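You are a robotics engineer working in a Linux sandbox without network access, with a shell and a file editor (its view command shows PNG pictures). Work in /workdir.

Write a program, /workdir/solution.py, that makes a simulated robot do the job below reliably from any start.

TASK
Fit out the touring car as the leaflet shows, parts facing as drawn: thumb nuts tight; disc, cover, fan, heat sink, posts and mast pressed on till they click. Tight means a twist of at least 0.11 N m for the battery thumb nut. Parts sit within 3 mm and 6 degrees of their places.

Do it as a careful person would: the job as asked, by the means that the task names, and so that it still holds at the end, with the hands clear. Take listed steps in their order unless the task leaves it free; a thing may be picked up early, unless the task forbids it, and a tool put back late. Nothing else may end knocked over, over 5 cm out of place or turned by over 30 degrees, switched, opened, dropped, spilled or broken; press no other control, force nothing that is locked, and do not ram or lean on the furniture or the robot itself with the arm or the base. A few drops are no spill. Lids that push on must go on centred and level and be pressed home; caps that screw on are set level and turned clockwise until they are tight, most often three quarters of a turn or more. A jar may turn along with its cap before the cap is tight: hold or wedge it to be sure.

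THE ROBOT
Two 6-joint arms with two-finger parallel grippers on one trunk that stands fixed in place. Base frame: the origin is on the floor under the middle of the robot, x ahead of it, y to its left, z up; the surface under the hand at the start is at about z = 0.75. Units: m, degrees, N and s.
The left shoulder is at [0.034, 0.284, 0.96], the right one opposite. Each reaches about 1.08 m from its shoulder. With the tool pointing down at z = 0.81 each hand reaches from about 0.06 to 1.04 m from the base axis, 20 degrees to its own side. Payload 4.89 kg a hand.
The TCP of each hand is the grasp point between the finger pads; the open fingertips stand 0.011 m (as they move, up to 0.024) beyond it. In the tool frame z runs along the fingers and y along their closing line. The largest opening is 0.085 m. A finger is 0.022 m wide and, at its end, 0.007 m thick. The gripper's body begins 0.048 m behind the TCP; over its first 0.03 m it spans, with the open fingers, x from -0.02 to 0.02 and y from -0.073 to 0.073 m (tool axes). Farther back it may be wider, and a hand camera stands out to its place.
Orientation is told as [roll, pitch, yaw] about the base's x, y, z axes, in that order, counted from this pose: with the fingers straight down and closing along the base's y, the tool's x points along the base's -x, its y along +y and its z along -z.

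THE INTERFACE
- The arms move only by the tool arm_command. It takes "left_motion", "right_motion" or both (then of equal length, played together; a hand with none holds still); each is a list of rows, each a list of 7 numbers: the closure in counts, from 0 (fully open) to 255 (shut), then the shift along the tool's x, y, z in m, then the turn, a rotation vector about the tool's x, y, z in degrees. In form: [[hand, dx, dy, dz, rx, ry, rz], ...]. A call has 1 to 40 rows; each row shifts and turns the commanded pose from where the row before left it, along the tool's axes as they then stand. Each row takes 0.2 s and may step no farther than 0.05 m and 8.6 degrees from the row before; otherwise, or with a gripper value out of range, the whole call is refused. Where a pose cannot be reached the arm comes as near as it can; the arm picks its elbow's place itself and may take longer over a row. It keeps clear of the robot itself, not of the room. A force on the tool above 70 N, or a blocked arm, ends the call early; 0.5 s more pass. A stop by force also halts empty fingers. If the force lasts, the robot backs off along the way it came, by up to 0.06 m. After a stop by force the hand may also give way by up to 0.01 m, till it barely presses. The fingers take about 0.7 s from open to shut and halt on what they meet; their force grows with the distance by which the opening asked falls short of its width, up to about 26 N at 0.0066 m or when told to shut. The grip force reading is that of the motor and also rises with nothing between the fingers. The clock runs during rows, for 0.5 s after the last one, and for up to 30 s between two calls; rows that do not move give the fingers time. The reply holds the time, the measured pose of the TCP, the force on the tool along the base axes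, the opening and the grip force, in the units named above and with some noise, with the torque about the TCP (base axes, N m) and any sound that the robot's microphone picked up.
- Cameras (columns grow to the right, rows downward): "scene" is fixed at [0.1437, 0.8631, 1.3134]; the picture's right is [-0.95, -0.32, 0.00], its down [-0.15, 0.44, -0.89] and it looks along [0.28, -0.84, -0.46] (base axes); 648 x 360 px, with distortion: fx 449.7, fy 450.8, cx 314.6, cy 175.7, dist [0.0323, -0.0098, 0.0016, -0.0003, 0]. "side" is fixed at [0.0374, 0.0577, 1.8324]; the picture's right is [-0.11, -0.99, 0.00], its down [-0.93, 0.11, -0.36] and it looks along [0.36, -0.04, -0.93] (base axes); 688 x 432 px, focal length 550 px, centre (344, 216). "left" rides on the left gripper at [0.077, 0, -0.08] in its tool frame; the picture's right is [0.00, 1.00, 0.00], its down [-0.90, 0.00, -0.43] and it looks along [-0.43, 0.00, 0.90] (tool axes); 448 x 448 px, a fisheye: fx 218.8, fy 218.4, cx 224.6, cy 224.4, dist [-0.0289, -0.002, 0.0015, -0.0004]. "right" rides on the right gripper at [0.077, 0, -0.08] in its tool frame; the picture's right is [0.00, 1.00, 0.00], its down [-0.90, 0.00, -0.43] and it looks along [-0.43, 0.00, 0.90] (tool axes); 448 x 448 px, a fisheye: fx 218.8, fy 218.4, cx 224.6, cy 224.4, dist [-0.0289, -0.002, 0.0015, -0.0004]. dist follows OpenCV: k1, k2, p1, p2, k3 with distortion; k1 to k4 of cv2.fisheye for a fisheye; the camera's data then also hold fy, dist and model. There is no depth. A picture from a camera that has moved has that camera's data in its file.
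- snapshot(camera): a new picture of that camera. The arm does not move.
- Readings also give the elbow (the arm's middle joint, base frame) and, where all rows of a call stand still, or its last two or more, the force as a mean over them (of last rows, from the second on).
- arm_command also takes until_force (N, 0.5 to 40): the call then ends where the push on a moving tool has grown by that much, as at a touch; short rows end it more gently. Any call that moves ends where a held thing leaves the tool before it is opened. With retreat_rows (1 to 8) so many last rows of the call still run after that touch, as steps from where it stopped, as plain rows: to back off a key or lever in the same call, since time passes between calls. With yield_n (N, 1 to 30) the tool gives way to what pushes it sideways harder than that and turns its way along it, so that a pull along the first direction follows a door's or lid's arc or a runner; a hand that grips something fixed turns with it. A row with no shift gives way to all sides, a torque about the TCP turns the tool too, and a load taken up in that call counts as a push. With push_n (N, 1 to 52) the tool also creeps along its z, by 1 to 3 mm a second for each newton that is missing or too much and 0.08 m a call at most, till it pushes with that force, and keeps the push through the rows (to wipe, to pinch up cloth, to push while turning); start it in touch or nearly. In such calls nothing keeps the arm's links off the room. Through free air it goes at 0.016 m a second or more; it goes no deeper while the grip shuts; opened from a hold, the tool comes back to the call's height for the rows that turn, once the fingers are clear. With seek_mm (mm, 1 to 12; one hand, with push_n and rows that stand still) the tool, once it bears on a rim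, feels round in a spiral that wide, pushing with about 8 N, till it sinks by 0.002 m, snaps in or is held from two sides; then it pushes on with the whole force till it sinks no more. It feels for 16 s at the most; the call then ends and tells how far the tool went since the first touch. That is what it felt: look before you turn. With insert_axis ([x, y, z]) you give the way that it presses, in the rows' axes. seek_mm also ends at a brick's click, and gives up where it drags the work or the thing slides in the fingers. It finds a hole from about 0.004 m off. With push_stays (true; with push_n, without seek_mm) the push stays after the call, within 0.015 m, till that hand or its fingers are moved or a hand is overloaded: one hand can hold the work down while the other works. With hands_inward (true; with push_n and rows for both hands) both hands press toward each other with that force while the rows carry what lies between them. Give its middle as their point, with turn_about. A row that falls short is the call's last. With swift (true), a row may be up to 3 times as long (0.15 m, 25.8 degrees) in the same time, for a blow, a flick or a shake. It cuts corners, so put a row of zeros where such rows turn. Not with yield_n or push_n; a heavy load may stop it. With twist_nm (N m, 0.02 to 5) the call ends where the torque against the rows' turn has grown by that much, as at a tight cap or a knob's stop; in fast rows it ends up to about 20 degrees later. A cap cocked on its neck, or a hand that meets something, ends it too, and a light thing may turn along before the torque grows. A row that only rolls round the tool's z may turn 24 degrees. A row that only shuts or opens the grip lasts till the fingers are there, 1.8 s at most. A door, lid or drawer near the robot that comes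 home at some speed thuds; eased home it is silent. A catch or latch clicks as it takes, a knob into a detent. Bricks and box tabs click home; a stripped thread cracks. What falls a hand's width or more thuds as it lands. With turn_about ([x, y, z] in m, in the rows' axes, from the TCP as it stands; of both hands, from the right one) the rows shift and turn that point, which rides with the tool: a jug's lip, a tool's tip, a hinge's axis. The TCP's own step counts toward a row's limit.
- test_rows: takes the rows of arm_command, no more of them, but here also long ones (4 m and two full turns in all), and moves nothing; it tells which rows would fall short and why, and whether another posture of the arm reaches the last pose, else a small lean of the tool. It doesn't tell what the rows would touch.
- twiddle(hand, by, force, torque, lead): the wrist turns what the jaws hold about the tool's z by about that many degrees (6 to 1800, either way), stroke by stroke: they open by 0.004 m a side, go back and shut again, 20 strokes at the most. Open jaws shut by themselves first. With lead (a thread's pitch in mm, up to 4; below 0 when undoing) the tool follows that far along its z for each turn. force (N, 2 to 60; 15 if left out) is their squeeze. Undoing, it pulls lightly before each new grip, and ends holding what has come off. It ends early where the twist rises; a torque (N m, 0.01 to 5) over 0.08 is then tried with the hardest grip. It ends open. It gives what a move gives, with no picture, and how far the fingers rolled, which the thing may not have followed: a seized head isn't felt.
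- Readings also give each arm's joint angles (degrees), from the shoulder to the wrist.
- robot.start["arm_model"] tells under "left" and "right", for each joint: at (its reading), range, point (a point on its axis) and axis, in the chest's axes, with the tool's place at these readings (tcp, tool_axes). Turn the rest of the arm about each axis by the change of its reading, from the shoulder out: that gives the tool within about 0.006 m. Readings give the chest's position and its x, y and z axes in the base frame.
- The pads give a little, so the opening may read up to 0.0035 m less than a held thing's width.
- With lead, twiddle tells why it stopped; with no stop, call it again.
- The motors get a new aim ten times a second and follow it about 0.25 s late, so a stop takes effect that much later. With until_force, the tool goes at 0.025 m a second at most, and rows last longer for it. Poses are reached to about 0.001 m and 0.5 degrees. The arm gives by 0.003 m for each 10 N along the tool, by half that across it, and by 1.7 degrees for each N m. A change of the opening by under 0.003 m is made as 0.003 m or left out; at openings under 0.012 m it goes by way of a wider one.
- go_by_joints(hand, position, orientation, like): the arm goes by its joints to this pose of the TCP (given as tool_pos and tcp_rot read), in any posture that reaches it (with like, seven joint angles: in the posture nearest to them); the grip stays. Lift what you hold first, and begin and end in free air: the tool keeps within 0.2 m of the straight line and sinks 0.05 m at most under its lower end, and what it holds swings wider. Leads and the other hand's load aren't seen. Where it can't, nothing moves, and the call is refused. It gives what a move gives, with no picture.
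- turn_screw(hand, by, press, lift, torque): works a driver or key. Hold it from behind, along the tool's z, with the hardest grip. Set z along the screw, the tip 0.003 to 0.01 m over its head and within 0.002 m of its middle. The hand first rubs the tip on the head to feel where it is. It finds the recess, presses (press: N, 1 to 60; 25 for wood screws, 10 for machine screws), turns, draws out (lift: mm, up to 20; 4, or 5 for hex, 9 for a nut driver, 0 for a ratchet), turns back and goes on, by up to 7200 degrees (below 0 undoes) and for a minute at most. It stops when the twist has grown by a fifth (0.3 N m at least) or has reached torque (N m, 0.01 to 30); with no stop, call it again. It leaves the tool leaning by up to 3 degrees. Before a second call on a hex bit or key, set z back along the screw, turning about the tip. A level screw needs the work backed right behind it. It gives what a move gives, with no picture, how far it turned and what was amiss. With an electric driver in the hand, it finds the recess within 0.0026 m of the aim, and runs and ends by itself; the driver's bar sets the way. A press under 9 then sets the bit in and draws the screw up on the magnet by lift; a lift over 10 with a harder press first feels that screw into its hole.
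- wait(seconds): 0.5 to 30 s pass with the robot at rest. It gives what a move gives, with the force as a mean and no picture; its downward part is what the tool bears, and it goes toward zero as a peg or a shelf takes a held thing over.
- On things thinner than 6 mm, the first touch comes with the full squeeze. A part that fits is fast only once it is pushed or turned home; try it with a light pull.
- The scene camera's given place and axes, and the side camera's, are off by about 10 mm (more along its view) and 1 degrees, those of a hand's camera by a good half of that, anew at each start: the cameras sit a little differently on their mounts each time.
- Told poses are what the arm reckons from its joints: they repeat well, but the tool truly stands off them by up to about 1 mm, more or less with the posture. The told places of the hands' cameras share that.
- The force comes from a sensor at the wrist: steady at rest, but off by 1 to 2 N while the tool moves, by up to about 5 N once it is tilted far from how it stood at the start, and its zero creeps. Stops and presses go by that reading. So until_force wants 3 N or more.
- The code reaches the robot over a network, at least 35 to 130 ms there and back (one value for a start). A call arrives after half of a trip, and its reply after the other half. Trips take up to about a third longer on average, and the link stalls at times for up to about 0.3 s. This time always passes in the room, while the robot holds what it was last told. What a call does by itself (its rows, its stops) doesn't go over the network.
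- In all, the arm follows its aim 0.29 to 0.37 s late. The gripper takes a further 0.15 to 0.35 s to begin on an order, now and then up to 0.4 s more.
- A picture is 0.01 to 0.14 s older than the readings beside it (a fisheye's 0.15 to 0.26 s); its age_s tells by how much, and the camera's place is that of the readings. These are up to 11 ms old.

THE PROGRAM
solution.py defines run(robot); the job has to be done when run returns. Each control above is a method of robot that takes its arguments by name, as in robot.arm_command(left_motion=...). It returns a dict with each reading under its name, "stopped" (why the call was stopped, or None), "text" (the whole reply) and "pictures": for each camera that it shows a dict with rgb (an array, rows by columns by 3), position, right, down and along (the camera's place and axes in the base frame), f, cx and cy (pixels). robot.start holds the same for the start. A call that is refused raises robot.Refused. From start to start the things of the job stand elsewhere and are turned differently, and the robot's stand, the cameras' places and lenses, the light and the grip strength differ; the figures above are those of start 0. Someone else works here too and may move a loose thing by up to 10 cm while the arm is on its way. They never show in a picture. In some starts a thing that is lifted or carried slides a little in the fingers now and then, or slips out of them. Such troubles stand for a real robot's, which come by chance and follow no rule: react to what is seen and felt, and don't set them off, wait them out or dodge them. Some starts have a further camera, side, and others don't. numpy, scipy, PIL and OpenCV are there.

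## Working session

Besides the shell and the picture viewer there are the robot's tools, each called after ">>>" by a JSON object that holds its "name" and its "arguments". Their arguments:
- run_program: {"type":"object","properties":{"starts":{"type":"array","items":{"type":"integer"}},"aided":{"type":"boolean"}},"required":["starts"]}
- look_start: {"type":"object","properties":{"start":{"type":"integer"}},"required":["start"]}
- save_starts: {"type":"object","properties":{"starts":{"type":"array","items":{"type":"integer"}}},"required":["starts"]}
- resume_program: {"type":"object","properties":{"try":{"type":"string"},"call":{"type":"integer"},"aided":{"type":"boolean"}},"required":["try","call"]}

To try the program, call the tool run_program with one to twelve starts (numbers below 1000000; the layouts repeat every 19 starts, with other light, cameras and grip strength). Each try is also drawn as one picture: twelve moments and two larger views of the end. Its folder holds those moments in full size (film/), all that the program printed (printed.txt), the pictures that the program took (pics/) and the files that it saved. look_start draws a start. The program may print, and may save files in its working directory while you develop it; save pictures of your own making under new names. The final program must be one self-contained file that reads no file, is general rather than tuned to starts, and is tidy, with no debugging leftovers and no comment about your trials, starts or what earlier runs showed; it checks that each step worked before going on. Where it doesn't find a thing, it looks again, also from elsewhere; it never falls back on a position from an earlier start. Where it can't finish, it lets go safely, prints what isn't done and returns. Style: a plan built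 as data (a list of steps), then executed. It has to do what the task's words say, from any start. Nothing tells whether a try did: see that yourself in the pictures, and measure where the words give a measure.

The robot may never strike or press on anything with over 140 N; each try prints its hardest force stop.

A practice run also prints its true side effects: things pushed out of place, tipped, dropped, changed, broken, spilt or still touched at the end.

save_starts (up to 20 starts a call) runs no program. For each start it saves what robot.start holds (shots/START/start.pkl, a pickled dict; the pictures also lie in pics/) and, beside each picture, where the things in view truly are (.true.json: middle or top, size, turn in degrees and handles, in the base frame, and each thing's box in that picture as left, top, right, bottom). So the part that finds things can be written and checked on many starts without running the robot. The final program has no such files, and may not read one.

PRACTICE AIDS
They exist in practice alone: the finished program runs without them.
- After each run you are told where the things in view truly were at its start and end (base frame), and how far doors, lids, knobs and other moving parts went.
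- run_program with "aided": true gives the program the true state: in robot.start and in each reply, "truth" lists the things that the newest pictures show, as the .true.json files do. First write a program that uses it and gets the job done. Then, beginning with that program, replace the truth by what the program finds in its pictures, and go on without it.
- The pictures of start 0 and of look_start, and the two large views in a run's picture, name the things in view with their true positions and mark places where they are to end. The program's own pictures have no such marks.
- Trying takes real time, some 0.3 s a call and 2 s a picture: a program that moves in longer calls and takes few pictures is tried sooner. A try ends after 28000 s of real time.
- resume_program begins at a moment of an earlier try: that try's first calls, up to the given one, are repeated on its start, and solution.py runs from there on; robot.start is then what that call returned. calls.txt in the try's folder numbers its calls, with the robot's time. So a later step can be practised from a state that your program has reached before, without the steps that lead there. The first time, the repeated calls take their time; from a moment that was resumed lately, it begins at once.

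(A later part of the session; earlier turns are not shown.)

```bash
cd /workdir && cat src/52_grips.py && cat src/70_skills.py
```

```text
# ---------------------------------------------------------------------------------------------
# Choosing grips
# ---------------------------------------------------------------------------------------------

# The room between each finger and the part, the margin round the hand, and what that stance costs.
STANCES = (5.0, 3.0, 0.0), (3.5, 1.5, 0.6), (2.2, 0.6, 1.8)
# The most that the hand may lean, the least share of a full grip, and the least opening it goes to directly.
STEEPEST, LEAST_FIRM, LEAST_OPENING = 66.0, 0.22, 12.5
# The offsets of the pads along a handle, and the angles at which the fingers may meet it.
ASIDES, SKEWS = range(-14, 15, 2), (0, 8, -8, 15, -15, 22, -22)
# How far above its goal a part is brought through free air, and how far the open hand then draws back.
HOVER, RETREAT = 42.0, 28.0


class Hold:
    """A way to put the pads on a handle: the tool's frame when the fingertips are at its middle."""

    def __init__(self, kind, handle, frame):
        self.kind, self.handle, self.width = kind, handle, handle.width
        self.frame = handle.frame @ frame @ shift(z=-fingertip(handle.width))

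    @property
    def patch(self):
        """Points of the handle in the tool's frame."""
        return moved(inverse(self.frame), self.handle.points)

    @cached_property
    def deepest(self):
        """How far the hand can advance before it meets the part itself or has the whole handle."""
        blocks = hand_blocks(self.width, self.width + 2 * STANCES[0][0])
        blocks[:5, 2] += 1.2
        whole = min(self.patch[:, 2].max() - fingertip(self.width) + 3, 14)
        return min(headroom(self.frame, self.kind.solid.cloud, blocks, 1.0), whole)

    def slack(self, frame):
        """How much wider than the handle the fingers have to be to pass the part in another frame."""
        x, y, z = moved(inverse(frame), self.kind.solid.cloud).T
        passed = (np.abs(x) < PAD_WIDTH / 2 + 1) & (z < fingertip(self.width) + self.deepest)
        return 2 * np.abs(y[passed]).max(initial=self.width / 2) - self.width

    @cached_property
    def least_looseness(self):
        return self.looseness(self.deepest)

    def looseness(self, advance, least=LEAST_FIRM):
        """What speaks against the grip at some depth: a small patch, or one far from the part's middle."""
        patch = self.patch
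        inward, behind = PAD_WIDTH / 2 - np.abs(patch[:, 0]), fingertip(self.width) + advance - patch[:, 2]
        depths = np.min([inward, behind, PAD_LENGTH - behind, (inward + behind - 2.6) / np.sqrt(2)], 0)
        covered, (wide, high) = np.clip((depths - 0.5) / 2.5, 0, 1), self.handle.size
        firm = covered.mean() * high / 11 if self.handle.round else np.sqrt(covered.mean() * wide * high) / 14
        if firm < least:
            return np.inf
        middle = covered @ patch / covered.sum()
        return 1.5 / min(firm, 1) - 1.5 + length(moved(self.frame, middle)[:2]) / 12 + abs(middle[0]) / 20


@lru_cache(maxsize=2)
def holds_of(kind):
    holds = [Hold(kind, handle, turn(Y, angle) @ flip @ shift(aside)) for handle, angle, flip, aside in
             product(kind.handles, range(0, 360, 15), TWO_WAYS, ASIDES)]
    return np.array(holds), np.array([hold.frame[:3, :3] for hold in holds])


def slant(directions):
    """The angle between some directions and straight down."""
    return np.degrees(np.arccos(np.clip(-directions[..., 2], -1, 1)))


def awkwardness(tools):
    """What it costs to hold the hand turned in these ways."""
    slants, rolls = slant(tools[..., :3, 2]), np.abs(slant(tools[..., :3, 1]) - 90)
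    return np.where((slants < STEEPEST) & (rolls < 50), slants / 60 + rolls / 30, np.inf)


def tilt_of(kind, rotations):
    """How far a part is from standing as it does on the car, whichever way it faces."""
    ups = np.array([like[:3, 2] for like in kind.fits])
    return np.degrees(np.arccos(np.clip((rotations[..., 2, :3] @ ups.T).max(-1), -1, 1)))


def askew(kind, rotations):
    """How far a part is from lying flat on one of its sides."""
    ups = rotations[..., 2, :3]
    if kind.axis is None:
        return np.degrees(np.arccos(np.abs(ups).max(-1).clip(0, 1)))
    slope = np.degrees(np.arcsin(np.abs(ups @ kind.axis).clip(0, 1)))
    return slope if kind.lettering else np.minimum(slope, 90 - slope)


class OnSeat:
    """The ways to bring a part to its seat: in each of its like turns, and let go at each of some heights."""

    def __init__(self, kind, seat, heights):
        self.poses = np.array([raised(seat @ like, height) for height in heights for like in kind.fits])
        self.place = seat[:3, 3]

    def costs(self, frames):
        early = self.poses[:, 2, 3] - self.poses[0, 2, 3]
        return 2 * awkwardness(self.poses[:, None, :3, :3] @ frames) + early[:, None] / 5

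    def pose(self, way, hold):
        return self.poses[way]


class OnSpot:
    """The ways to set a part down at a free place, the cheaper the nearer it gets to standing as on the car."""

    LEANS = [turn(Y, angle) for angle in range(-45, 61, 15)] + [turn(X, 45), turn(X, -45)]
    DETOUR = 14

    def __init__(self, planner, part, pose, place):
        self.kind, self.place, self.tilt, self.ruled_out = part.kind, place, tilt_of(part.kind, pose), []
        corners, skin = part.kind.solid.corners, part.kind.solid.skin(1.5)[0]
        foot = corners[corners[:, 2] < corners[:, 2].min() + 1]
        height = np.average(skin[:, 2], weights=skin[:, 6]) - foot[:, 2].min()
        tipping = np.degrees(np.arctan(np.ptp(foot[:, :2], axis=0).min() / 2 / height))
        self.tipping = 5 if part.kind.lettering else 0.74 * tipping
        ways = list(product((0.3, 2.5, 5)[:2 + (self.tipping > 20)], self.LEANS, ANY_WAY[::2]))
        self.drops = np.array([drop for drop, _, _ in ways])
        self.tools = np.array([spin @ HAND_DOWN @ lean for _, lean, spin in ways])

        cloud, blocks = planner.scene.cloud(place, part), hand_blocks(10, 45)
        leaning = [placed(spin @ turn(Y, 60) @ HAND_DOWN @ turn(Z, 180), place + 8 * Z) @ shift(z=-35)
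                   for spin in ANY_WAY]
        shut = np.array([headroom(tool, cloud, blocks, 3) < 0 or planner.joints(tool) is None for tool in leaning])
        self.cramped = 2.0 * shut + 1.0 * np.roll(shut, 1) + 1.0 * np.roll(shut, -1)

    def costs(self, frames):
        """A part that is left on its side should point to where the hand can lean for the next grip."""
        kind = self.kind
        rotations = self.tools[:, None, :3, :3].astype(np.float32) @ np.float32(frames).transpose(0, 2, 1)
        tilts, skews = tilt_of(kind, rotations), askew(kind, rotations)
        headings = np.round(np.degrees(np.arctan2(rotations[..., 1, 2], rotations[..., 0, 2])) / 15).astype(int)
        facing = (rotations[..., 0, :] @ np.array([like[:3, 0] for like in kind.fits]).T).max(-1)
        ahead = 3 + tilts / 12 + self.DETOUR * (tilts > self.tilt - 25) + (tilts > 50) * self.cramped[headings]
        costs = np.select([tilts < self.tipping, (skews < 12) | (np.abs(tilts - self.tilt) < 10)],
                          [0.7 * (1 - facing), ahead], np.inf)
        axes = [2] if kind.axis is not None and not kind.lettering else [0, 2]
        for pose in self.ruled_out:
            costs += 10 * ((rotations * pose[:3, :3]).sum(-2)[..., axes].min(-1) > 0.92)
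        return costs + skews / 12 + (awkwardness(self.tools) + self.drops / 4)[:, None]

    def pose(self, way, hold):
        pose = placed(self.tools[way] @ inverse(hold.frame), self.place)
        return raised(pose, self.drops[way] + self.place[2] - moved(pose, self.kind.solid.corners)[:, 2].min())


@dataclass
class Grip:
    """How a part is moved: the tool's pose as it takes it and in the part's frame, the openings, and the goal."""
    take: np.ndarray
    hold: np.ndarray
    width: float
    opening: float
    release: float
    goal: np.ndarray
    seats: bool
    cost: float
    leads_on: bool = False

    @property
    def put(self):
        return self.goal @ self.hold


def choose_grip(planner, part, pose, target, skew=0, firm=LEAST_FIRM, budget=3000):
    """The best grip that takes a part from a pose to a target, or None. Skewed fingers turn it as they shut."""
    clouds = [planner.scene.cloud(place, part) for place in (pose[:3, 3], target.place)]
    since, known, best = planner.arm.angles, {}, None

    def headrooms(end, tool, width, slack=0):
        """How far the hand can advance from a pose in each stance, and its joint angles there."""
        key = end, width, *tool.round(1).ravel().tolist()
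        if key not in known:
            rooms = [headroom(tool, clouds[end], hand_blocks(width, width + 2 * room + slack), margin)
                     for room, margin, _ in STANCES]
            barred = any(length((tool - other)[:3, 3]) < 35 and angle_between(tool, other) < 10
                         for other in planner.barred)
            known[key] = rooms, planner.joints(tool) if rooms[-1] > -12 and not barred else None
        return known[key]

    holds, frames = holds_of(part.kind)
    tools = pose[:3, :3] @ frames
    failures = sum((tools * tool[:3, :3]).sum((1, 2)) > 2.85 for tool in part.bad_grips)
    costs = awkwardness(tools) + 3 * failures ** 2
    holds, frames, costs = (values[np.isfinite(costs)] for values in (holds, frames, costs))
    costs = costs + np.repeat(target.costs(frames[::len(ASIDES)]), len(ASIDES), 1)
    for index in np.flatnonzero(np.isfinite(costs).any(0)):
        costs[:, index] += holds[index].least_looseness
    blocked, hopeful = set(), np.flatnonzero(np.isfinite(costs))
    for way, index in zip(*np.unravel_index(hopeful[np.argsort(costs.flat[hopeful], kind="stable")], costs.shape)):
        hold, cost = holds[index], costs[way, index]
        if cost >= (best.cost if best else np.inf) or len(known) > budget:
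            break
        if index in blocked:
            continue
        tips = shift(*moved(pose @ hold.frame, fingertip(hold.width) * Z))
        start = tips @ turn(Z, skew) @ inverse(tips) @ pose @ hold.frame
        slack = skew and hold.slack(inverse(pose) @ start)
        takes, first = headrooms(0, start, hold.width, slack)
        if first is None or hold.looseness(min(hold.deepest, takes[-1]), firm) == np.inf:
            blocked.add(index)
            continue
        goal = target.pose(way, hold)
        puts, last = headrooms(1, goal @ hold.frame, hold.width)
        if last is None:
            continue
        cost += (np.abs(first - since).max() + np.abs(last - first).max()) / 1500 - hold.least_looseness
        for (take, (room, _, cramp)), (put, (release, _, pinch)) in product(zip(takes, STANCES), zip(puts, STANCES)):
            advance = min(hold.deepest, take, put)
            total = cost + cramp + pinch + hold.looseness(advance, firm) + slack / 5
            if total < (best.cost if best else np.inf):
                openings = (max(hold.width + more, LEAST_OPENING) for more in (2 * room + slack, 2 * release))
                best = Grip(start @ shift(z=advance), hold.frame @ shift(z=advance), hold.width, *openings,
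                            goal, isinstance(target, OnSeat), total)
    return best


def free_spots(planner, part):
    """Places on an arm's side of the board that have much room round them and are near a part, the best first."""
    columns = (-100, 380) if planner.arm.side == "left" else (-380, 100)
    spots = plan_grid(np.arange(*columns, 10), np.arange(*BOARD[1], 10), 0).reshape(-1, 3)
    spots = spots[within(spots, BOARD, part.kind.solid.radius + 12)]
    points = np.vstack([moved(pose, solid.cloud[::6]) for solid, pose in planner.scene.things(part)])
    rooms = np.array([(length(points[:, :2] - spot[:2]) - 0.3 * points[:, 2]).min() for spot in spots])
    merits, chosen = np.minimum(rooms, part.kind.solid.radius + 60) - length(spots - part.place) / 25, []
    for index in np.argsort(-merits):
        if not chosen or rooms[index] > part.kind.solid.radius + 8 and min(length(spots[index] - chosen)) > 70:
            chosen.append(spots[index])
    return chosen[:3]


def plan_move(planner, part, seat, moves):
    """The grip that brings a part to its seat or, where that is awkward, to a place that it can go on from."""
    direct = choose_grip(planner, part, part.pose, seat)
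    if direct and direct.cost < 6 + 3 * moves:
        return direct

    def leads_on(pose, place):
        if tilt_of(part.kind, pose) < 50:
            upright = placed(turn(Z, signed_angle(X, pose[:3, 0], Z)), place)
            return bool(choose_grip(planner, part, raised(upright, -part.kind.solid.corners[:, 2].min()), seat))
        onward = (choose_grip(planner, part, pose, seat)
                  or choose_grip(planner, part, pose, OnSpot(planner, part, pose, place)))
        return bool(onward) and onward.cost < 22

    fallback = None
    for place in free_spots(planner, part):
        spot = OnSpot(planner, part, part.pose, place)
        for _ in range(3):
            grip = choose_grip(planner, part, part.pose, spot)
            if grip is None:
                break
            if direct and direct.cost < grip.cost + 2:
                return direct
            grip.leads_on = leads_on(grip.goal, place)
            if grip.leads_on:
                return grip
            fallback = fallback or grip
            spot.ruled_out.append(grip.goal)
    return direct or fallback


def plan_rescue(planner, part):
    """A shallow or skewed grip that brings a part out of a corner into the open, or None."""
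    spot = OnSpot(planner, part, part.pose, free_spots(planner, part)[0])
    grips = [choose_grip(planner, part, part.pose, spot, skew, LEAST_FIRM / 2.5) for skew in SKEWS]
    return min(filter(None, grips), key=lambda grip: grip.cost, default=None)


def standoff_for(part, grip):
    """How far back from a grip the fingertips are clear of the part."""
    depth = fingertip(grip.width) - moved(inverse(grip.hold), part.kind.solid.corners)[:, 2].min()
    return min(depth, 40) + 12


def retreat(tool, distance=RETREAT):
    """The way by which the open hand leaves a part: back along the fingers, a halt, and up."""
    back = tool @ shift(z=-distance)
    return [back, back, raised(back, 30)]


def rehearse(planner, part, grip):
    """Whether the arm has ways to a grip, on to its goal and away. An end that it cannot get to is barred."""
    end = grip.take
    with suppress(Trouble):
        way = planner.approach(grip.take, grip.opening, standoff_for(part, grip))
        way += [grip.take, *planner.way_out(part, grip)]
        if planner.joints(way[-1]) is not None and planner.arm.can_follow(way):
            end = grip.put
            way += planner.route(raised(grip.put, HOVER), grip.width, (part, grip.hold), way)
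            way.append(grip.put)
            if planner.arm.can_follow(way) and planner.arm.can_follow(way + retreat(grip.put)):
                return True
    planner.barred.append(end)
    note("  barred", "take" if end is grip.take else "put", show_pose(end))
< truncated lines 298-395 >
...LAID, entry=14, early=4, after=(BATTERY,)),
    Step(NUT, (60, -33, 62.7), SCREWED, entry=11, after=(STRAP,)),
    Step(NUT, (-60, -33, 62.7), SCREWED, entry=11, after=(STRAP,)),
    Step(MAST, (-87, -49, 71.8), CLICKED, entry=10),
    Step(POST, (184, 30, 73), CLICKED, entry=10, early=4, after=(PLATE,)),
    Step(POST, (184, -30, 73), CLICKED, entry=10, early=4, after=(PLATE,)),
    Step(POST, (-150, 28, 98.7), CLICKED, entry=10, early=4),
    Step(POST, (-150, -28, 98.7), CLICKED, entry=10, early=4),
]


# ---------------------------------------------------------------------------------------------
# Fitting one part
# ---------------------------------------------------------------------------------------------

# When to give up on a part, and the robot's time in seconds after which nothing more is begun.
MOST_ROUNDS, MOST_TROUBLES, CLOSING_TIME = 18, 7, 9000
# The angle of the wrist's last joint from which it has room for long strokes on a nut.
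WOUND_BACK = -80


class Fitter:
    """Takes one part to its seat: looks at it, does what its pose calls for, and looks again."""

    def __init__(self, cell, step, part):
        self.cell, self.step, self.part, self.snaps = cell, step, part, cell.snaps
        self.arm = self.next_arm = None
        self.on_car = self.fast = self.tried_to_fasten = False
        self.moves = self.seatings = self.misses = 0

    @property
    def clicked(self):
        return self.step.joint is CLICKED and self.cell.snaps > self.snaps

    def fit(self):
        """Go on till the part is fitted, and tell whether it came to that."""
        troubles = 0
        for _ in range(MOST_ROUNDS):
            if troubles == MOST_TROUBLES or self.cell.time > CLOSING_TIME:
                break
            try:
                if self.clicked or self.advance():
                    return True
            except Exception as trouble:
                print(f"{self.part.kind.name}: {trouble}")
                note("  TROUBLE", trouble, "" if isinstance(trouble, Trouble) else traceback.format_exc()[-700:])
                troubles += 1
                self.get_clear(park=troubles > 1)
        return self.clicked

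    def advance(self):
        """Look at the part and do the next thing for it; tell whether it is fitted."""
        step, part = self.step, self.part
        self.find()
        note("  misfit %.1f %.1f %.1f" % step.misfit(part.pose), "fast" if self.fast else "")
        if step.is_home(part.pose, 1 + 0.15 * max(self.seatings - 1, 0)) and (self.fast or step.joint is LAID):
            return True
        self.cell.call_up(self.arm)
        if step.is_engaged(part.pose) and not self.tried_to_fasten and (step.joint is not LAID or step.early):
            fasten = self.screw if step.joint is SCREWED else self.press
            fasten()
            self.tried_to_fasten = True
        else:
            self.move()
        return False

    def find(self):
        """Measure the part's pose, after a search if it is not where it was, and call up an arm for it."""
        cell, part = self.cell, self.part
        for _ in range(3):
            if part.pose is not None:
                self.arm = self.next_arm if self.next_arm in cell.sighted else cell.nearest_arm(part.place)
                if self.misses > 1 and not part.plain:
                    part.mirages = [(part.place, part.kind.solid.radius)]
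                elif cell.inspect(self.arm, part, self.on_car):
                    self.arm = self.next_arm or self.arm
                    return
                else:
                    part.mirages = part.mirages[-2:] + [(part.place, 8)]
            self.on_car, self.next_arm, self.misses = False, None, 0
            cell.search(part)
        raise Trouble("it cannot be made out")

    @property
    def planner(self):
        return self.cell.planners[self.arm]

    def swap_arms(self, reason):
        """Leave the next try to the other arm."""
        self.next_arm = self.planner.other
        raise Trouble(reason)

    def move(self):
        """Carry the part to its seat, or to a place that is better to take it from."""
        arm, step, part = self.arm, self.step, self.part
        heights = step.joint.resting + np.linspace(0, step.early, 3 if step.early else 1)
        grip = find_grip(self.planner, part, OnSeat(part.kind, step.seat, heights), self.moves)
        self.misses += 1
        if grip is None:
            self.swap_arms(f"the {arm.side} hand has no room to grip it")
        note(f"  grip {self.arm.side} seats={grip.seats} c{grip.cost:.1f} {slant(grip.take[:3, 2]):.0f}/{slant(grip.put[:3, 2]):.0f} w{grip.width:.0f}+{grip.opening - grip.width:.0f}/{grip.release - grip.width:.0f} to {show_pose(grip.goal)}")
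        self.on_car, self.next_arm = False, None
        part.bad_grips.append(grip.take)
        self.take(grip)
        origin = self.lift(grip)
        try:
            if grip.seats:
                self.insert(grip)
            else:
                self.set_down(grip, grip.goal)
        except Trouble:
            if self.holds(grip):
                arm.feel(raised(arm.tool, 25), force=7)
                self.set_down(grip, origin)
                self.let_go(grip.opening)
            else:
                part.pose = arm.tool @ inverse(grip.hold)
                part.pose[2, 3] = self.cell.scene.tops(part)(part.place) + 8
            raise
        part.bad_grips.pop()
        self.moves += 1
        self.next_arm = arm if grip.seats or grip.leads_on else None
        self.let_go(grip.release)

    def holds(self, grip):
        squash = 15 if self.part.kind is FOAM else 3.6
        return -squash < self.arm.opening - grip.width < 3 and self.arm.opening > 1

    def reach(self, tools, opening, standoff):
        """Bring the empty hand to where it can advance straight to the first of some poses that it can get to."""
        self.cell.set_opening(self.arm, opening)
        for tool in tools[:6]:
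            try:
                way = self.planner.approach(tool, opening, standoff)
            except Trouble:
                continue
            self.arm.follow(way + [way[-1], tool @ shift(z=-standoff)])
            return tool
        return self.swap_arms(f"the {self.arm.side} hand cannot get to it")

    def back_off(self, distance=RETREAT):
        self.arm.follow(retreat(self.arm.tool, distance), 8)

    def let_go(self, opening):
        self.arm.set_opening(opening)
        self.back_off()

    def take(self, grip):
        """Shut the fingers on the part, and take back the push that this puts on it."""
        arm = self.arm
        self.reach([grip.take], grip.opening, standoff_for(self.part, grip))
        if arm.feel(grip.take, force=6) > 3:
            note(f"  left {length((arm.tool - grip.take)[:3, 3]):.1f} at {show_pose(arm.tool)}")
            self.back_off()
            raise Trouble("the fingers met something on their way to it")
        before = arm.upthrust
        arm.set_opening(0)
        note(f"  took: left {length((arm.tool - grip.take)[:3, 3]):.1f} width {arm.opening:.1f}/{grip.width:.1f} {arm.upthrust - before:.1f}")
        if not self.holds(grip):
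            self.let_go(grip.opening)
            raise Trouble("the fingers did not close on it")
        self.misses, self.part.mirages = 0, []
        x, _, z, _, angle, _ = twist_between(grip.take, arm.tool)
        correction = shift(x, 0, z) @ turn(Y, angle)
        grip.take, grip.hold = grip.take @ correction, grip.hold @ correction
        if arm.upthrust > before + 1.5:
            arm.follow([raised(arm.tool, GIVE * (arm.upthrust - before))])
        KEEP_HAND(self, grip, "A")

    def lift(self, grip):
        """Lift the gripped part, gently enough to leave the car where it is; tell where it could be put back."""
        arm, step, part, start = self.arm, self.step, self.part, self.arm.tool
        seated = step.is_over(part.pose)
        way = [raised(start, 45)] if seated else self.planner.way_out(part, grip)[1:]
        note("  out", (way[-1] - start)[:3, 3]) if length((way[-1] - start)[:2, 3]) > 3 else None
        if seated and step.joint is not LAID and arm.feel(raised(start, 4), force=4, stride=0.5) > 2:
            part.pose, self.tried_to_fasten = nearest_like(part.kind, part.pose, SAME), False
            self.fast |= step.joint is CLICKED and step.is_home(part.pose)
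        elif arm.feel(*way, force=4.5 + part.kind.weight) > 8 and self.holds(grip):
            part.snags.append((arm.tool @ inverse(grip.hold))[:3, 3])
            arm.feel(raised(arm.tool, (start - arm.tool)[2, 3]), force=3)
            part.pose = arm.tool @ inverse(grip.hold)
        else:
            self.fast = False
            return raised(way[-1], (grip.take - way[-1])[2, 3]) @ inverse(grip.hold)
        self.on_car = seated
        self.let_go(grip.opening)
        raise Trouble("it did not come free")

    def carry(self, grip, pose):
        """Bring the held part to a pose in free air."""
        arm = self.arm
        if self.holds(grip):
            arm.follow(self.planner.route(pose @ grip.hold, load=(self.part, grip.hold)))
        if not self.holds(grip):
            raise Trouble("it slipped out of the fingers")
        KEEP_HAND(self, grip, "B")

    def set_down(self, grip, pose):
        self.carry(grip, raised(pose, HOVER))
        self.arm.feel(pose @ grip.hold, force=3)
        note(f"  down: left {length((self.arm.tool - pose @ grip.hold)[:3, 3]):.1f}")
        self.part.pose = self.arm.tool @ inverse(grip.hold)

    def insert(self, grip):
        """Lower the held part into its seat by touch, and press it till it clicks if it is to."""
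        arm, step, joint = self.arm, self.step, self.step.joint
        seat = placed(grip.goal, step.place)
        early = grip.goal[2, 3] - step.place[2] - joint.resting

        def height():
            return (arm.tool @ inverse(grip.hold))[2, 3] - step.place[2]

        def is_in():
            return self.clicked or self.holds(grip) and height() < joint.highest + early

        self.carry(grip, raised(seat, max(HOVER, step.entry + 20)))
        for reach in (3, 6):
            arm.feel(raised(seat, step.entry + 4) @ grip.hold)
            arm.feel(raised(grip.put, -0.5 if early else -2), stride=2)
            note(f"  at {(arm.tool @ inverse(grip.hold))[:3, 3] - step.place}")
            if self.holds(grip) and not is_in():
                arm.push(joint.force, seek_mm=reach)
                note(f"  at {(arm.tool @ inverse(grip.hold))[:3, 3] - step.place}")
            if is_in():
                break
            arm.feel(raised(arm.tool, max(step.entry + 8 - height(), 4)), force=7, stride=2)
            if not self.holds(grip):
                raise Trouble("it slipped out of the fingers")
        else:
            raise Trouble("it did not go in")
        if joint is CLICKED and not early and not self.clicked:
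            arm.push(joint.force + 3)
        if early and not self.clicked and height() < early - 2:
            arm.feel(raised(arm.tool, early - height()))
        self.part.pose = raised(seat, joint.resting)
        self.on_car, self.tried_to_fasten = True, False
        self.seatings += 1

    def press(self):
        """Press the part home with the shut fingertips."""
        arm, step, part = self.arm, self.step, self.part
        tool = self.reach(presses(self.planner, part, max(step.misfit(part.pose)[1], 0) + 1), 0, 10)
        if arm.feel(raised(tool, -step.early - 4), stride=2) > 1.5:
            arm.push(CLICK_FORCE if step.joint is CLICKED else 6)
        note(f"  pressed {(arm.tool - tool)[:3, 3]}")
        part.pose, self.on_car = placed(part.pose, step.place), True
        self.back_off(12)

    def screw(self):
        """Turn a nut that sits on its stud till it is tight. One that has slid all the way down is upside down."""
        arm, step, part = self.arm, self.step, self.part
        tip = np.array([*step.place[:2], max(part.place[2], step.place[2]) - 3 + fingertip(16)])
        postures = [(tool, self.planner.joints(tool)) for tool in (hand_pose(tip, spin) for spin in range(0, 360, 15))]
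        postures = [(abs(angles[-1] - WOUND_BACK), tool) for tool, angles in postures if angles is not None]
        tool = self.reach([tool for _, tool in sorted(postures, key=lambda entry: entry[0])], 24, 20)
        if arm.feel(tool) < 3:
            for _ in range(4):
                stopped = arm.twiddle(1080, NUT_TORQUE, NUT_PITCH)
                note(f"  twiddled {(arm.tool - tool)[:3, 3]} {stopped}")
                if stopped or arm.tool[2, 3] - fingertip(16) < step.place[2] - 5.5:
                    self.fast = "torque asked for" in str(stopped)
                    break
            if self.fast:
                part.pose, self.on_car = placed(part.pose, step.place), True
            elif step.misfit(part.pose)[1] < step.joint.resting / 2:
                part.pose = part.pose @ turn(X, 180)
        self.let_go(24)

    def get_clear(self, park):
        """Set down what the hand may hold, and lift it off the work."""
        arm = self.arm
        if arm and arm not in self.cell.parked:
            with suppress(Trouble):
                if arm.counts == counts_for(0) and arm.opening > 1:
                    arm.feel(raised(arm.tool, -150), force=3)
                    self.let_go(min(max(arm.opening + 8, LEAST_OPENING), WIDE_OPEN))
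                arm.feel(raised(arm.tool, max(120 - arm.tool[2, 3], 5)), force=7)
                if park:
                    self.cell.park(arm)


# ---------------------------------------------------------------------------------------------
# The job
# ---------------------------------------------------------------------------------------------

def carry_out(cell, step):
    """Fit the nearest loose part of a step's kind, and tell whether that worked."""
    note(step.kind.name)
    part = min((part for part in cell.scene.parts if part.kind is step.kind and not part.fitted),
               key=lambda part: np.inf if part.pose is None else length(part.place - step.place))
    part.fitted = Fitter(cell, step, part).fit()
    return part.fitted


def run(robot):
    """Go through the plan in its order, and then once more through whatever is left of it."""
    cell, to_do = Cell(robot, Scene([Part(step.kind) for step in PLAN])), list(PLAN)
    try:
        cell.get_bearings()
        note("missing", [part.kind.name for part in cell.scene.parts if part.pose is None])
        for step in PLAN * 2:
            if step in to_do and not any(other.kind in step.after for other in to_do) and carry_out(cell, step):
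                to_do.remove(step)
                print(f"{step.joint.outcome}: {step}")
    except Exception as trouble:
        print(trouble)
    for arm in cell.arms:
        with suppress(Trouble):
            cell.park(arm)
    for step in to_do:
        print(f"not done: {step}")
    if not to_do:
        print("all parts are fitted")
```

```bash
cd /workdir && sed -n 292,324p src/52_grips.py && sed -n 1,75p src/70_skills.py
```

```text
            way += planner.route(raised(grip.put, HOVER), grip.width, (part, grip.hold), way)
            way.append(grip.put)
            if planner.arm.can_follow(way) and planner.arm.can_follow(way + retreat(grip.put)):
                return True
    planner.barred.append(end)
    note("  barred", "take" if end is grip.take else "put", show_pose(end))
    return False


def find_grip(planner, part, seat, moves):
    """The best grip for the next move of a part that the arm can carry out, or None."""
    planner.barred.clear()
    for _ in range(12):
        grip = plan_move(planner, part, seat, moves) or plan_rescue(planner, part)
        if grip is None or rehearse(planner, part, grip):
            return grip
    return None


def presses(planner, part, depth):
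    """Poses in which the shut fingertips touch the middle of a part's top and can go on down, the best first."""
    above = part.place + 100 * Z
    top = above - Z * part.kind.solid.cast(moved(inverse(part.pose), above), -part.pose[2:3, :3])[0][0]
    cloud, blocks, found = planner.scene.cloud(top, part), hand_blocks(0, 0), []
    leans = [0 * X] + [angle * spin[:3, 0] for angle in (12, 25) for spin in ANY_WAY[::3]]
    for lean, spin in product(leans, range(0, 360, 30)):
        tool = hand_pose(top, spin, lean) @ shift(z=-fingertip(0))
        angles = planner.joints(tool)
        if angles is not None and headroom(raised(tool, -depth), cloud, blocks, 2) > 0:
            found.append((length(lean) / 3 + planner.effort(tool, angles), tool))
    return [tool for _, tool in sorted(found, key=lambda entry: entry[0])]


# ---------------------------------------------------------------------------------------------
# The plan
# ---------------------------------------------------------------------------------------------

@dataclass
class Joint:
    """How a part is fastened: how far above its seat it may stop before that, and the force that seeks it."""
    outcome: str
    resting: float
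    highest: float
    force: float


LAID = Joint("seated", resting=0, highest=2.3, force=10)
CLICKED = Joint("clicked on", resting=0, highest=2.4, force=25)
SCREWED = Joint("tight", resting=5.3, highest=6.8, force=8)
CLICK_FORCE, NUT_TORQUE, NUT_PITCH = 34, 0.16, 0.8


@dataclass(eq=False)
class Step:
    """A part's seat, how far above that it meets the car and may be let go, and the kinds that lie under it."""
    kind: Kind
    place: tuple
    joint: Joint
    entry: float
    early: float = 0
    after: tuple = ()

    def __str__(self):
        return f"the {self.kind.name} at x = {self.place[0]}, y = {self.place[1]} mm on the car"

    @property
    def seat(self):
        return shift(*self.place)

    def misfit(self, pose):
        """How far a pose is beside the seat, above it and turned from it."""
        offset, axis = pose[:3, 3] - self.place, self.kind.axis
        if axis is None or self.kind.lettering:
            angle = min(angle_between(pose @ like, SAME) for like in self.kind.fits)
        else:
            angle = tilt_of(self.kind, pose)
        return length(offset[:2]), offset[2], angle

    def is_home(self, pose, leeway=1.0):
        beside, above, angle = np.divide(self.misfit(pose), leeway)
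        return beside < 2.5 and abs(above) < 2.2 and angle < (4 if self.kind.lettering else 5.5)

    def is_over(self, pose):
        beside, above, _ = self.misfit(pose)
        return beside < 4 and -3 < above < self.joint.highest + self.early + 1

    def is_engaged(self, pose):
        return self.is_over(pose) and self.misfit(pose)[2] < 12


PLAN = [
    Step(MOTOR, (-73, 32, 47), LAID, entry=11),
    Step(CONTROLLER, (-25, 36, 39.5), LAID, entry=6),
    Step(RECEIVER, (21, 36, 37), LAID, entry=7),
    Step(SERVO, (72, 36, 49.5), LAID, entry=12),
    Step(HEAT_SINK, (-73, 32, 64.3), CLICKED, entry=8, after=(MOTOR,)),
    Step(FAN, (-25, 36, 52.8), CLICKED, entry=4, after=(CONTROLLER,)),
    Step(COVER, (21, 36, 42.7), CLICKED, entry=9, after=(RECEIVER,)),
    Step(DISC, (81.8, 36, 69.7), CLICKED, entry=6, after=(SERVO,)),
    Step(FOAM, (191.6, 0, 38), LAID, entry=31, early=10),
    Step(TRANSPONDER, (85, -36, 35), LAID, entry=4),
    Step(BATTERY, (0, -33, 41.5), LAID, entry=7),
    Step(PLATE, (184, 0, 53.3), LAID, entry=13, early=4, after=(FOAM,)),
    Step(STRAP, (0, -33, 60.3), LAID, entry=14, early=4, after=(BATTERY,)),
    Step(NUT, (60, -33, 62.7), SCREWED, entry=11, after=(STRAP,)),
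    Step(NUT, (-60, -33, 62.7), SCREWED, entry=11, after=(STRAP,)),
    Step(MAST, (-87, -49, 71.8), CLICKED, entry=10),
    Step(POST, (184, 30, 73), CLICKED, entry=10, early=4, after=(PLATE,)),
```

```bash
cd /workdir && cat src/50_planning.py && cat src/40_arm.py
```

```text
# ---------------------------------------------------------------------------------------------
# Keeping clear: the scene as points, routes and viewpoints
# ---------------------------------------------------------------------------------------------

# From and to which distance round the hand's goal the scene is sampled, and how finely.
CLOUD_LEVELS = (0, 48, 1.5), (48, 115, 4.0), (115, 330, 10.0)
# How far a route may rise, and how far it may draw in towards the shoulder.
DETOURS = sorted(product(range(0, 280, 20), (0, 70, 150)), key=sum)
ARM_RADIUS = 68.0


@dataclass(eq=False)
class Part:
    """One part, where and how plainly it was last seen, and the finds, grips and lifts that came to nothing."""
    kind: Kind
    pose: np.ndarray = None
    plain: bool = False
    fitted: bool = False
    mirages: list = field(default_factory=list)
    bad_grips: list = field(default_factory=list)
    snags: list = field(default_factory=list)

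    @property
    def place(self):
        return self.pose[:3, 3]


@dataclass
class Scene:
    parts: list
    leaflet: np.ndarray = None

    def things(self, without=None):
        """Everything that stands on the bench, as solids with their poses."""
        fixed = [(CAR, SAME), (FIXTURES, SAME), (BIN, SAME), (LEAFLET, self.leaflet)]
        loose = [(part.kind.solid, part.pose) for part in self.parts if part is not without]
        return [(solid, pose) for solid, pose in fixed + loose if pose is not None]

    def cloud(self, centre, without=None, levels=CLOUD_LEVELS):
        """Points on the bench and its things, the sparser the farther they are from a centre."""
        (x0, x1), (y0, y1) = BOARD
        points = [moved(pose, solid.cloud) for solid, pose in self.things(without)] + [WALL.cloud]
        points += [np.linspace((*a, 0), (*b, 0), 600) for a, b in
                   (((x0, y0), (x1, y0)), ((x0, y1), (x1, y1)), ((x0, y0), (x0, y1)), ((x1, y0), (x1, y1)))]
        points, chosen = np.vstack(points), []
        for near, far, step in levels:
            steps = np.arange(-far, far, step)
            floor = centre + np.stack(np.meshgrid(steps, steps, [0]), -1).reshape(-1, 3)
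            floor[:, 2] = ground(floor)
            ring = np.vstack([points, floor])
            distance = length(ring - centre)
            ring = ring[(distance >= near) & (distance < far)]
            chosen.append(ring[np.unique(np.floor(ring / step) @ (1, 2e3, 4e6), return_index=True)[1]])
        return np.vstack(chosen).astype(np.float32)

    def tops(self, without=None):
        """A floor that has the broad tops of the things as well, for points that are not far below them."""
        heights = np.full((700, 500), TABLE_TOP, np.float32)

        def cells(points):
            return tuple(np.int32(points[..., i] / 2 + size / 2).clip(0, size - 1)
                         for i, size in enumerate(heights.shape))

        for solid, pose in self.things(without):
            if solid not in (BIN, LEAFLET):
                points = moved(pose, solid.cloud)
                np.maximum.at(heights, cells(points), points[:, 2])
        heights = cv2.erode(cv2.dilate(heights, np.ones((2, 2))), np.ones((4, 4)))

        def floor(points):
            top = heights[cells(points)]
            return np.maximum(np.where(points[..., 2] > top - 15, top, TABLE_TOP), ground(points))

        return floor


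def headroom(tool, cloud, blocks, margin):
    """How far the hand can advance from a pose before it comes within a margin of a cloud."""
    x, y, z = moved(inverse(tool).astype(np.float32), cloud).T
    y, least = np.abs(y), np.inf
    near = (np.abs(x) < 115) & (y < 90)
    x, y, z = x[near], y[near], z[near]
    for x0, x1, y0, y1, front, extra in blocks.tolist():
        room = margin + extra
        inside = (x > x0 - room) & (x < x1 + room) & (y > y0 - room) & (y < y1 + room)
        least = min(least, z[inside].min(initial=np.inf) - front - min(margin, 1 + margin ** 2 / 12) - extra)
    return least


def gap(solid, pose, cloud):
    """How far a solid stays from a cloud, up to 10 mm; below zero if it reaches into it."""
    near = cloud[length(cloud - pose[:3, 3]) < solid.radius + 10]
    return solid.clearance(moved(inverse(pose), near)).min(initial=10)


def lean_of(tool):
    """The tilt that takes a hand from pointing straight down to this pose, as a rotation vector."""
    axis = np.cross(-Z, tool[:3, 2])
    return unit(axis) * np.degrees(np.arctan2(length(axis), -tool[2, 2]))


def spin_of(tool):
    return signed_angle(-X, (turn(lean_of(tool), -1) @ tool)[:3, 0], Z)


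def hand_pose(place, spin, lean=(0, 0, 0)):
    return placed(turn(lean) @ turn(Z, spin) @ HAND_DOWN, place)


def raised(pose, height):
    return shift(z=height) @ pose


def sweep(start, end, spin):
    """Poses from one to another, close together, the hand spinning by so many degrees."""
    leans, first = np.array([lean_of(start), lean_of(end)]), spin_of(start)
    count = max(length(end[:3, 3] - start[:3, 3]) / 22, np.hypot(spin, length(leans[1] - leans[0])) / 8, 1)
    return [hand_pose(start[:3, 3] + share * (end - start)[:3, 3], first + share * spin,
                      leans[0] + share * (leans[1] - leans[0]))
            for share in np.linspace(0, 1, int(np.ceil(count)) + 1)[1:]]


class Planner:
    """Finds poses and ways for one arm that keep it off the scene, the wall and the other arm."""

    def __init__(self, scene, arm, other):
        self.scene, self.arm, self.other, self.barred = scene, arm, other, []

    def joints(self, tool, beside=None, slack=7):
        """The joint angles for a pose in which the arm's links are free, or None."""
        posture = self.arm.posture(tool, slack)
        if posture is None:
            return None
        angles, (elbow, forearm, wrist) = posture
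        links = np.vstack([np.linspace(elbow, forearm, 5), (forearm + wrist) / 2, wrist])
        gaps = [links[:, 0] - WALL_X, links[:, 2] - 40, BIN.clearance(links),
                TRUNK.clearance(moved(inverse(self.arm.base), links))]
        if self.scene.leaflet is not None:
            gaps.append(LEAFLET.clearance(moved(inverse(self.scene.leaflet), links)))
        if beside is not None:
            gaps.append(length(np.vstack([links, tool[:3, 3]])[:, None] - beside) - ARM_RADIUS)
        return angles if min(map(np.min, gaps)) > ARM_RADIUS else None

    def other_links(self):
        tool = self.other.tool
        elbow, forearm, wrist = self.other.posture(tool, slack=-4)[1]
        return np.vstack([np.linspace(elbow, forearm, 5), np.linspace(wrist, tool[:3, 3], 4),
                          (tool @ self.other.mount)[:3, 3]])

    def route(self, goal, opening=None, load=None, before=()):
        """The lowest free way to a pose, after another way. A load is a part with the hand's pose in its frame."""
        start, opening = before[-1] if before else self.arm.tool, self.arm.opening if opening is None else opening
        blocks = hand_blocks(opening, opening)
        middle = (start[:3, 3] + goal[:3, 3]) / 2
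        reach = length(goal[:3, 3] - middle) + 330
        cloud = self.scene.cloud(middle, load and load[0], [(0, reach, 7.0)])
        beside, last = self.other_links(), self.joints(goal, slack=4)
        first = self.joints(start, slack=4) if before else self.arm.angles
        if first is None or last is None:
            raise Trouble("the pose is out of reach")
        expected = (last - first) @ (self.arm.linkage.axes[:, 2] * (1, 0, 0, 0, 0, 1))
        spin = wrapped(spin_of(goal) - spin_of(start), expected)

        def is_clear(pose, margin):
            return (self.joints(pose, beside, 4) is not None and headroom(pose, cloud, blocks, margin) >= 0
                    and (not load or gap(load[0].kind.solid, pose @ inverse(load[1]), cloud) >= margin))

        def free(way, margin):
            aways = [min(length(pose[:3, 3] - end[:3, 3]) for end in (start, goal)) for pose in way]
            return all(away <= 3 or is_clear(pose, min(margin, away / 3)) for pose, away in zip(way, aways))

        def above(end, height, inward):
            back = (self.arm.shoulder - end[:3, 3]) * (1, 1, 0)
            return shift(*inward * (length(back) > 560) * unit(back) + max(height - end[2, 3], 0) * Z) @ end

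        def ways():
            direct = sweep(start, goal, spin)
            if free(direct, 10):
                yield direct
            for margin, (rise, inward) in product((10, 1), DETOURS):
                up, over = (above(end, min(start[2, 3], goal[2, 3]) + rise, inward) for end in (start, goal))
                legs = sweep(start, up, 0), sweep(up, over, spin), sweep(over, goal, 0)
                if free(legs[2], margin) and free(legs[0], margin) and free(legs[1], 10):
                    yield sum(legs if margin > 1 else [leg + leg[-1:] * 2 for leg in legs], [])

        for way in islice(ways(), 0, 16, 3):
            if self.arm.can_follow([*before, *way]):
                return way
        raise Trouble("there is no free way")

    def approach(self, goal, opening, standoff):
        """A free way to a pose from which the hand can advance straight to a goal."""
        for more in (0, 30, 70, 120):
            with suppress(Trouble):
                way = self.route(goal @ shift(z=-standoff - more), opening)
                if self.arm.can_follow(way + [goal]):
                    return way
        raise Trouble("there is no free way")

    def way_out(self, part, grip, step=4.0):
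        """The way to lift a gripped part by. It goes aside where the part or the hand would brush something."""
        solid, pose, blocks = part.kind.solid, grip.take @ inverse(grip.hold), hand_blocks(grip.width, grip.width)
        cloud = self.scene.cloud(pose[:3, 3], part)
        near = cloud[cloud[:, 2] > moved(pose, solid.corners)[:, 2].min() + 1]
        near = near[length((near - pose[:3, 3])[:, :2]) < solid.radius + 85]
        before, room = solid.clearance(moved(inverse(pose), near)) - 0.5, headroom(grip.take, cloud, blocks, 0.3)

        def rub(offset):
            """How much nearer than a safe gap things come to the part, and tenfold how far they reach into it."""
            close = length(near - offset - pose[:3, 3]) < solid.radius + 5
            after = solid.clearance(moved(inverse(pose), near[close] - offset))
            hand = min(min(room, 0) - 0.5 - headroom(shift(*offset) @ grip.take, cloud, blocks, 0.3), 5)
            return ((np.minimum(before[close], 5) - after).max(initial=0)
                    + 10 * (np.minimum(before[close], -0.5) - after).max(initial=max(hand, 0))
                    + 10 * sum(length(pose[:3, 3] + offset - snag) < 10 for snag in part.snags))

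        queue, done = [(0, 0, [(0, 0, 0)])], set()
        while True:
            _, cost, cells = heappop(queue)
            offset = step * np.array(cells[-1])
            if cells[-1] in done or length(offset[:2]) > 80:
                continue
            if offset[2] > 90 or offset[2] > 44 and gap(solid, shift(*offset) @ pose, cloud) > 8:
                return [shift(*step * np.array(cell)) @ grip.take for cell in cells]
            done.add(cells[-1])
            cost, (x, y, z) = cost + rub(offset), cells[-1]
            for move in product((-1, 0, 1), (-1, 0, 1), (0, 1)):
                total, cell = cost + length(np.array(move)), (x + move[0], y + move[1], z + move[2])
                heappush(queue, (total - 2 * cell[2], total, cells + [cell]))

    def effort(self, tool, angles):
        """What it takes to get to a pose with these joint angles, in about seconds."""
        return np.abs(angles - self.arm.angles).max() / 40 + length(tool[:3, 3] - self.arm.tool[:3, 3]) / 400

    def viewpoints(self, target, size, nearest, slants, part):
        """Hand poses that show a place of some size, or a part there, from no nearer than a distance."""
        cloud = self.scene.cloud(target, levels=[(0, 130, 5.0), (130, 430, 10.0)])
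        screens = self.scene.things(part)
        blocks, beside = hand_blocks(WIDE_OPEN, WIDE_OPEN), self.other_links()
        sight, found = turn(Y, -18)[:3, 2], []
        spots = target + size * np.array([0 * X, X / 2, -X / 2, Y / 2, -Y / 2])
        for spin, slant in product(range(0, 360, 30), slants):
            facing = turn(Z, spin) @ HAND_DOWN @ turn(Y, 18 - slant)
            for distance in nearest + np.array([0, 18, 40, 70, 110, 170]):
                tool = placed(facing, target - facing[:3, :3] @ (distance * sight + CAMERA_MOUNT[:3, 3]))
                angles = self.joints(tool, beside) if headroom(tool, cloud, blocks, 9) > 3 else None
                if angles is not None:
                    eye = (tool @ CAMERA_MOUNT)[:3, 3]
                    found.append(Viewpoint(tool, angles, eye, 1 - hidden(eye, spots, screens).mean()))
                    break
        return found


@dataclass(eq=False)
class Viewpoint:
    tool: np.ndarray
    angles: np.ndarray
    eye: np.ndarray
    in_sight: float


# ---------------------------------------------------------------------------------------------
# The arms
# ---------------------------------------------------------------------------------------------

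HAND_DOWN = turn(Y, 180)
TRUNK = Solid([box("dark", (-200, 150), 1100, (0, 960))])
ROW_SHIFT, ROW_TURN, ROW_COUNT = 45.0, 8.2, 40
# How far the arm gives for each newton on the tool.
GIVE = 0.35


class Trouble(Exception):
    """Something did not go as planned."""


def signed_angle(a, b, axis):
    return np.degrees(np.arctan2(np.cross(a, b) @ axis, a @ b - (a @ axis) * (b @ axis)))


def wrapped(angle, middle=0.0):
    return (angle - middle + 180) % 360 - 180 + middle


class Linkage:
    """The six joints of an arm in the base frame, kept in the posture that they start in."""

    def __init__(self, model, chest):
        self.used = used = [i for i, (low, high) in enumerate(model["range"]) if high > low]
        self.angles, self.ranges = np.array(model["at"])[used], np.array(model["range"])[used]
        self.axes = unit(np.array(model["axis"])[used] @ chest[:3, :3].T)
        self.points = moved(chest, 1000 * np.array(model["point"])[used])
        self.tool = chest @ pose_of(np.transpose(model["tool_axes"]), 1000 * np.array(model["tcp"]))
        self.wrist = self.points[4] + self.axes[4] * ((self.points[5] - self.points[4]) @ self.axes[4])

    def joint(self, index, change):
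        return shift(*self.points[index]) @ turn(self.axes[index], change) @ shift(*-self.points[index])

    def solve(self, tool, slack):
        """The joint angles for a tool pose and the places of elbow and wrist, or None."""
        axes, points, motion = self.axes, self.points, tool @ inverse(self.tool)
        up, across, wrist = axes[0], axes[1], moved(motion, self.wrist)
        reach = (wrist - points[0]) * (1, 1, 0)
        aside = (self.wrist - points[0]) @ across / length(reach)
        if abs(aside) > 0.8:
            return None
        ahead = np.cross(across, Z)
        first = signed_angle(ahead, reach, up) - up[2] * np.degrees(np.arcsin(aside))
        swung = inverse(self.joint(0, first)) @ motion
        last_axis = swung[:3, :3] @ axes[5]
        fifth_axis = unit(np.cross(across, last_axis)) * np.sign(np.cross(across, axes[5]) @ axes[4])
        pitch = signed_angle(axes[4], fifth_axis, across)
        fourth_point = moved(swung, self.wrist) + turn(across, pitch)[:3, :3] @ (points[3] - self.wrist)
        upper, lower, span = (v - (v @ across) * across for v in
                              (points[2] - points[1], points[3] - points[2], fourth_point - points[1]))
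        cosine = (span @ span - upper @ upper - lower @ lower) / (2 * length(upper) * length(lower))
        if abs(cosine) > 0.99 - slack / 500:
            return None
        third = np.degrees(np.arccos(cosine)) - signed_angle(upper, lower, across)
        second = signed_angle(upper + turn(across, third)[:3, :3] @ lower, span, across)
        levelled = inverse(turn(across, pitch)) @ swung
        fifth = signed_angle(axes[5], levelled[:3, :3] @ axes[5], axes[4])
        sixth = signed_angle(axes[4], (inverse(turn(axes[4], fifth)) @ levelled)[:3, :3] @ axes[4], axes[5])
        changes = np.array([first, second, third, second + third - pitch, fifth, sixth])
        angles = wrapped(self.angles + changes, self.ranges.mean(1))
        if (angles < self.ranges[:, 0] + slack).any() or (angles > self.ranges[:, 1] - slack).any():
            return None
        elbow = moved(self.joint(1, second), points[2])
        return angles, np.vstack([moved(self.joint(0, first), np.array([elbow, fourth_point])), wrist])


class Arm:
    """One arm with its hand and camera. Its poses are in the bench's frame, as it sees that."""

    def __init__(self, robot, side):
        self.robot, self.side, self.reading = robot, side, robot.start
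        chest = pose_of(np.transpose(robot.start["chest axes"]), 1000 * np.array(robot.start["chest position"]))
        self.linkage = Linkage(robot.start["arm_model"][side], chest)
        self.base, self.mount, self.palette = SAME, CAMERA_MOUNT, None
        self.counts, self.snaps = counts_for(self.opening), 0

    def read(self, name):
        return np.array(self.reading[f"{self.side}_{name}"], float)

    @property
    def tool(self):
        rotation = Rotation.from_euler("xyz", self.read("tcp_rot"), degrees=True).as_matrix()
        return self.base @ pose_of(rotation, 1000 * self.read("tool_pos")) @ HAND_DOWN

    @property
    def opening(self):
        return 1000 * float(self.read("width"))

    @property
    def upthrust(self):
        return self.read("contact_force")[2]

    def posture(self, tool, slack):
        """The joint angles for a tool pose and the places of elbow and wrist, or None."""
        solution = self.linkage.solve(inverse(self.base) @ tool, slack)
        return solution and (solution[0], moved(self.base, solution[1]))

    @property
    def shoulder(self):
        return moved(self.base, self.linkage.points[0])

    @property
    def angles(self):
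        return self.read("joint angles")[self.linkage.used]

    def rows(self, way, stride=ROW_SHIFT):
        rows, here = [], self.tool
        for there in way:
            twist = twist_between(here, there)
            count = int(np.ceil(max(length(twist[:3]) / stride, length(twist[3:]) / ROW_TURN, 1e-9)))
            for done in np.arange(count) / count:
                step = twist[:3] @ turn(twist[3:], done)[:3, :3] / count / 1000
                rows.append([self.counts, *step.tolist(), *(twist[3:] / count).tolist()])
            here = there
        return rows

    def still(self, count):
        return [[self.counts] + [0.0] * 6] * count

    def call(self, control, **arguments):
        """Use one of the robot's controls, and tell why it was stopped, if it was."""
        try:
            self.reading = control(**arguments)
        except self.robot.Refused as refusal:
            raise Trouble(f"the robot refused: {refusal}") from refusal
        heard = str(self.reading.get("heard"))
        self.snaps += ("snap" in heard) - ("pop" in heard)
        DEBUG(self, arguments)
        return self.reading["stopped"]

    def send(self, rows, **options):
        for start in range(0, len(rows), ROW_COUNT):
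            motion = {f"{self.side}_motion": rows[start:start + ROW_COUNT]}
            if self.call(self.robot.arm_command, **motion, **options):
                break
        return self.reading["stopped"]

    def can_follow(self, way):
        """Whether the robot finds all of a way within this arm's reach."""
        poses = [self.tool] + way[::-int(np.ceil(len(way) / ROW_COUNT))][::-1]
        rows = [[self.counts, *(twist[:3] / 1000).tolist(), *twist[3:].tolist()]
                for twist in map(twist_between, poses, poses[1:])]
        try:
            return "fall short" not in self.robot.test_rows(**{f"{self.side}_motion": rows})["text"]
        except self.robot.Refused:
            return True

    def follow(self, way, stride=ROW_SHIFT):
        """Go through free air along the poses of a way."""
        stopped = self.send(self.rows(way, stride) + self.still(1))
        if stopped or length((self.tool - way[-1])[:3, 3]) > 6:
            note("  short", twist_between(self.tool, way[-1]), self.angles, self.reading["text"][:200])
            raise Trouble(f"the {self.side} arm did not arrive: {stopped or 'it fell short'}")

    def feel(self, *way, force=4, stride=4):
        """Go along a way, but stop at a touch; tell how far its end is then."""
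        self.send(self.rows(way, stride) + self.still(1), until_force=force)
        return length((self.tool - way[-1])[:3, 3])

    def push(self, force, **options):
        """Press straight down, and then ease off."""
        down = (-self.tool[2, :3]).tolist()
        self.send(self.still(6), push_n=force, insert_axis=down, **options)
        if self.upthrust > 5:
            self.send(self.still(4), push_n=2, insert_axis=down)

    def set_opening(self, opening):
        self.counts = counts_for(opening)
        self.send(self.still(3))

    def twiddle(self, degrees, torque, lead):
        """Screw on what is between the fingers, and tell why that ended early, if it did."""
        stopped = self.call(self.robot.twiddle, hand=self.side, by=degrees, torque=torque, lead=lead)
        self.counts = counts_for(self.opening)
        return stopped

    def picture(self):
        return View(self.robot.snapshot(camera=self.side)["pictures"][self.side], self)
```

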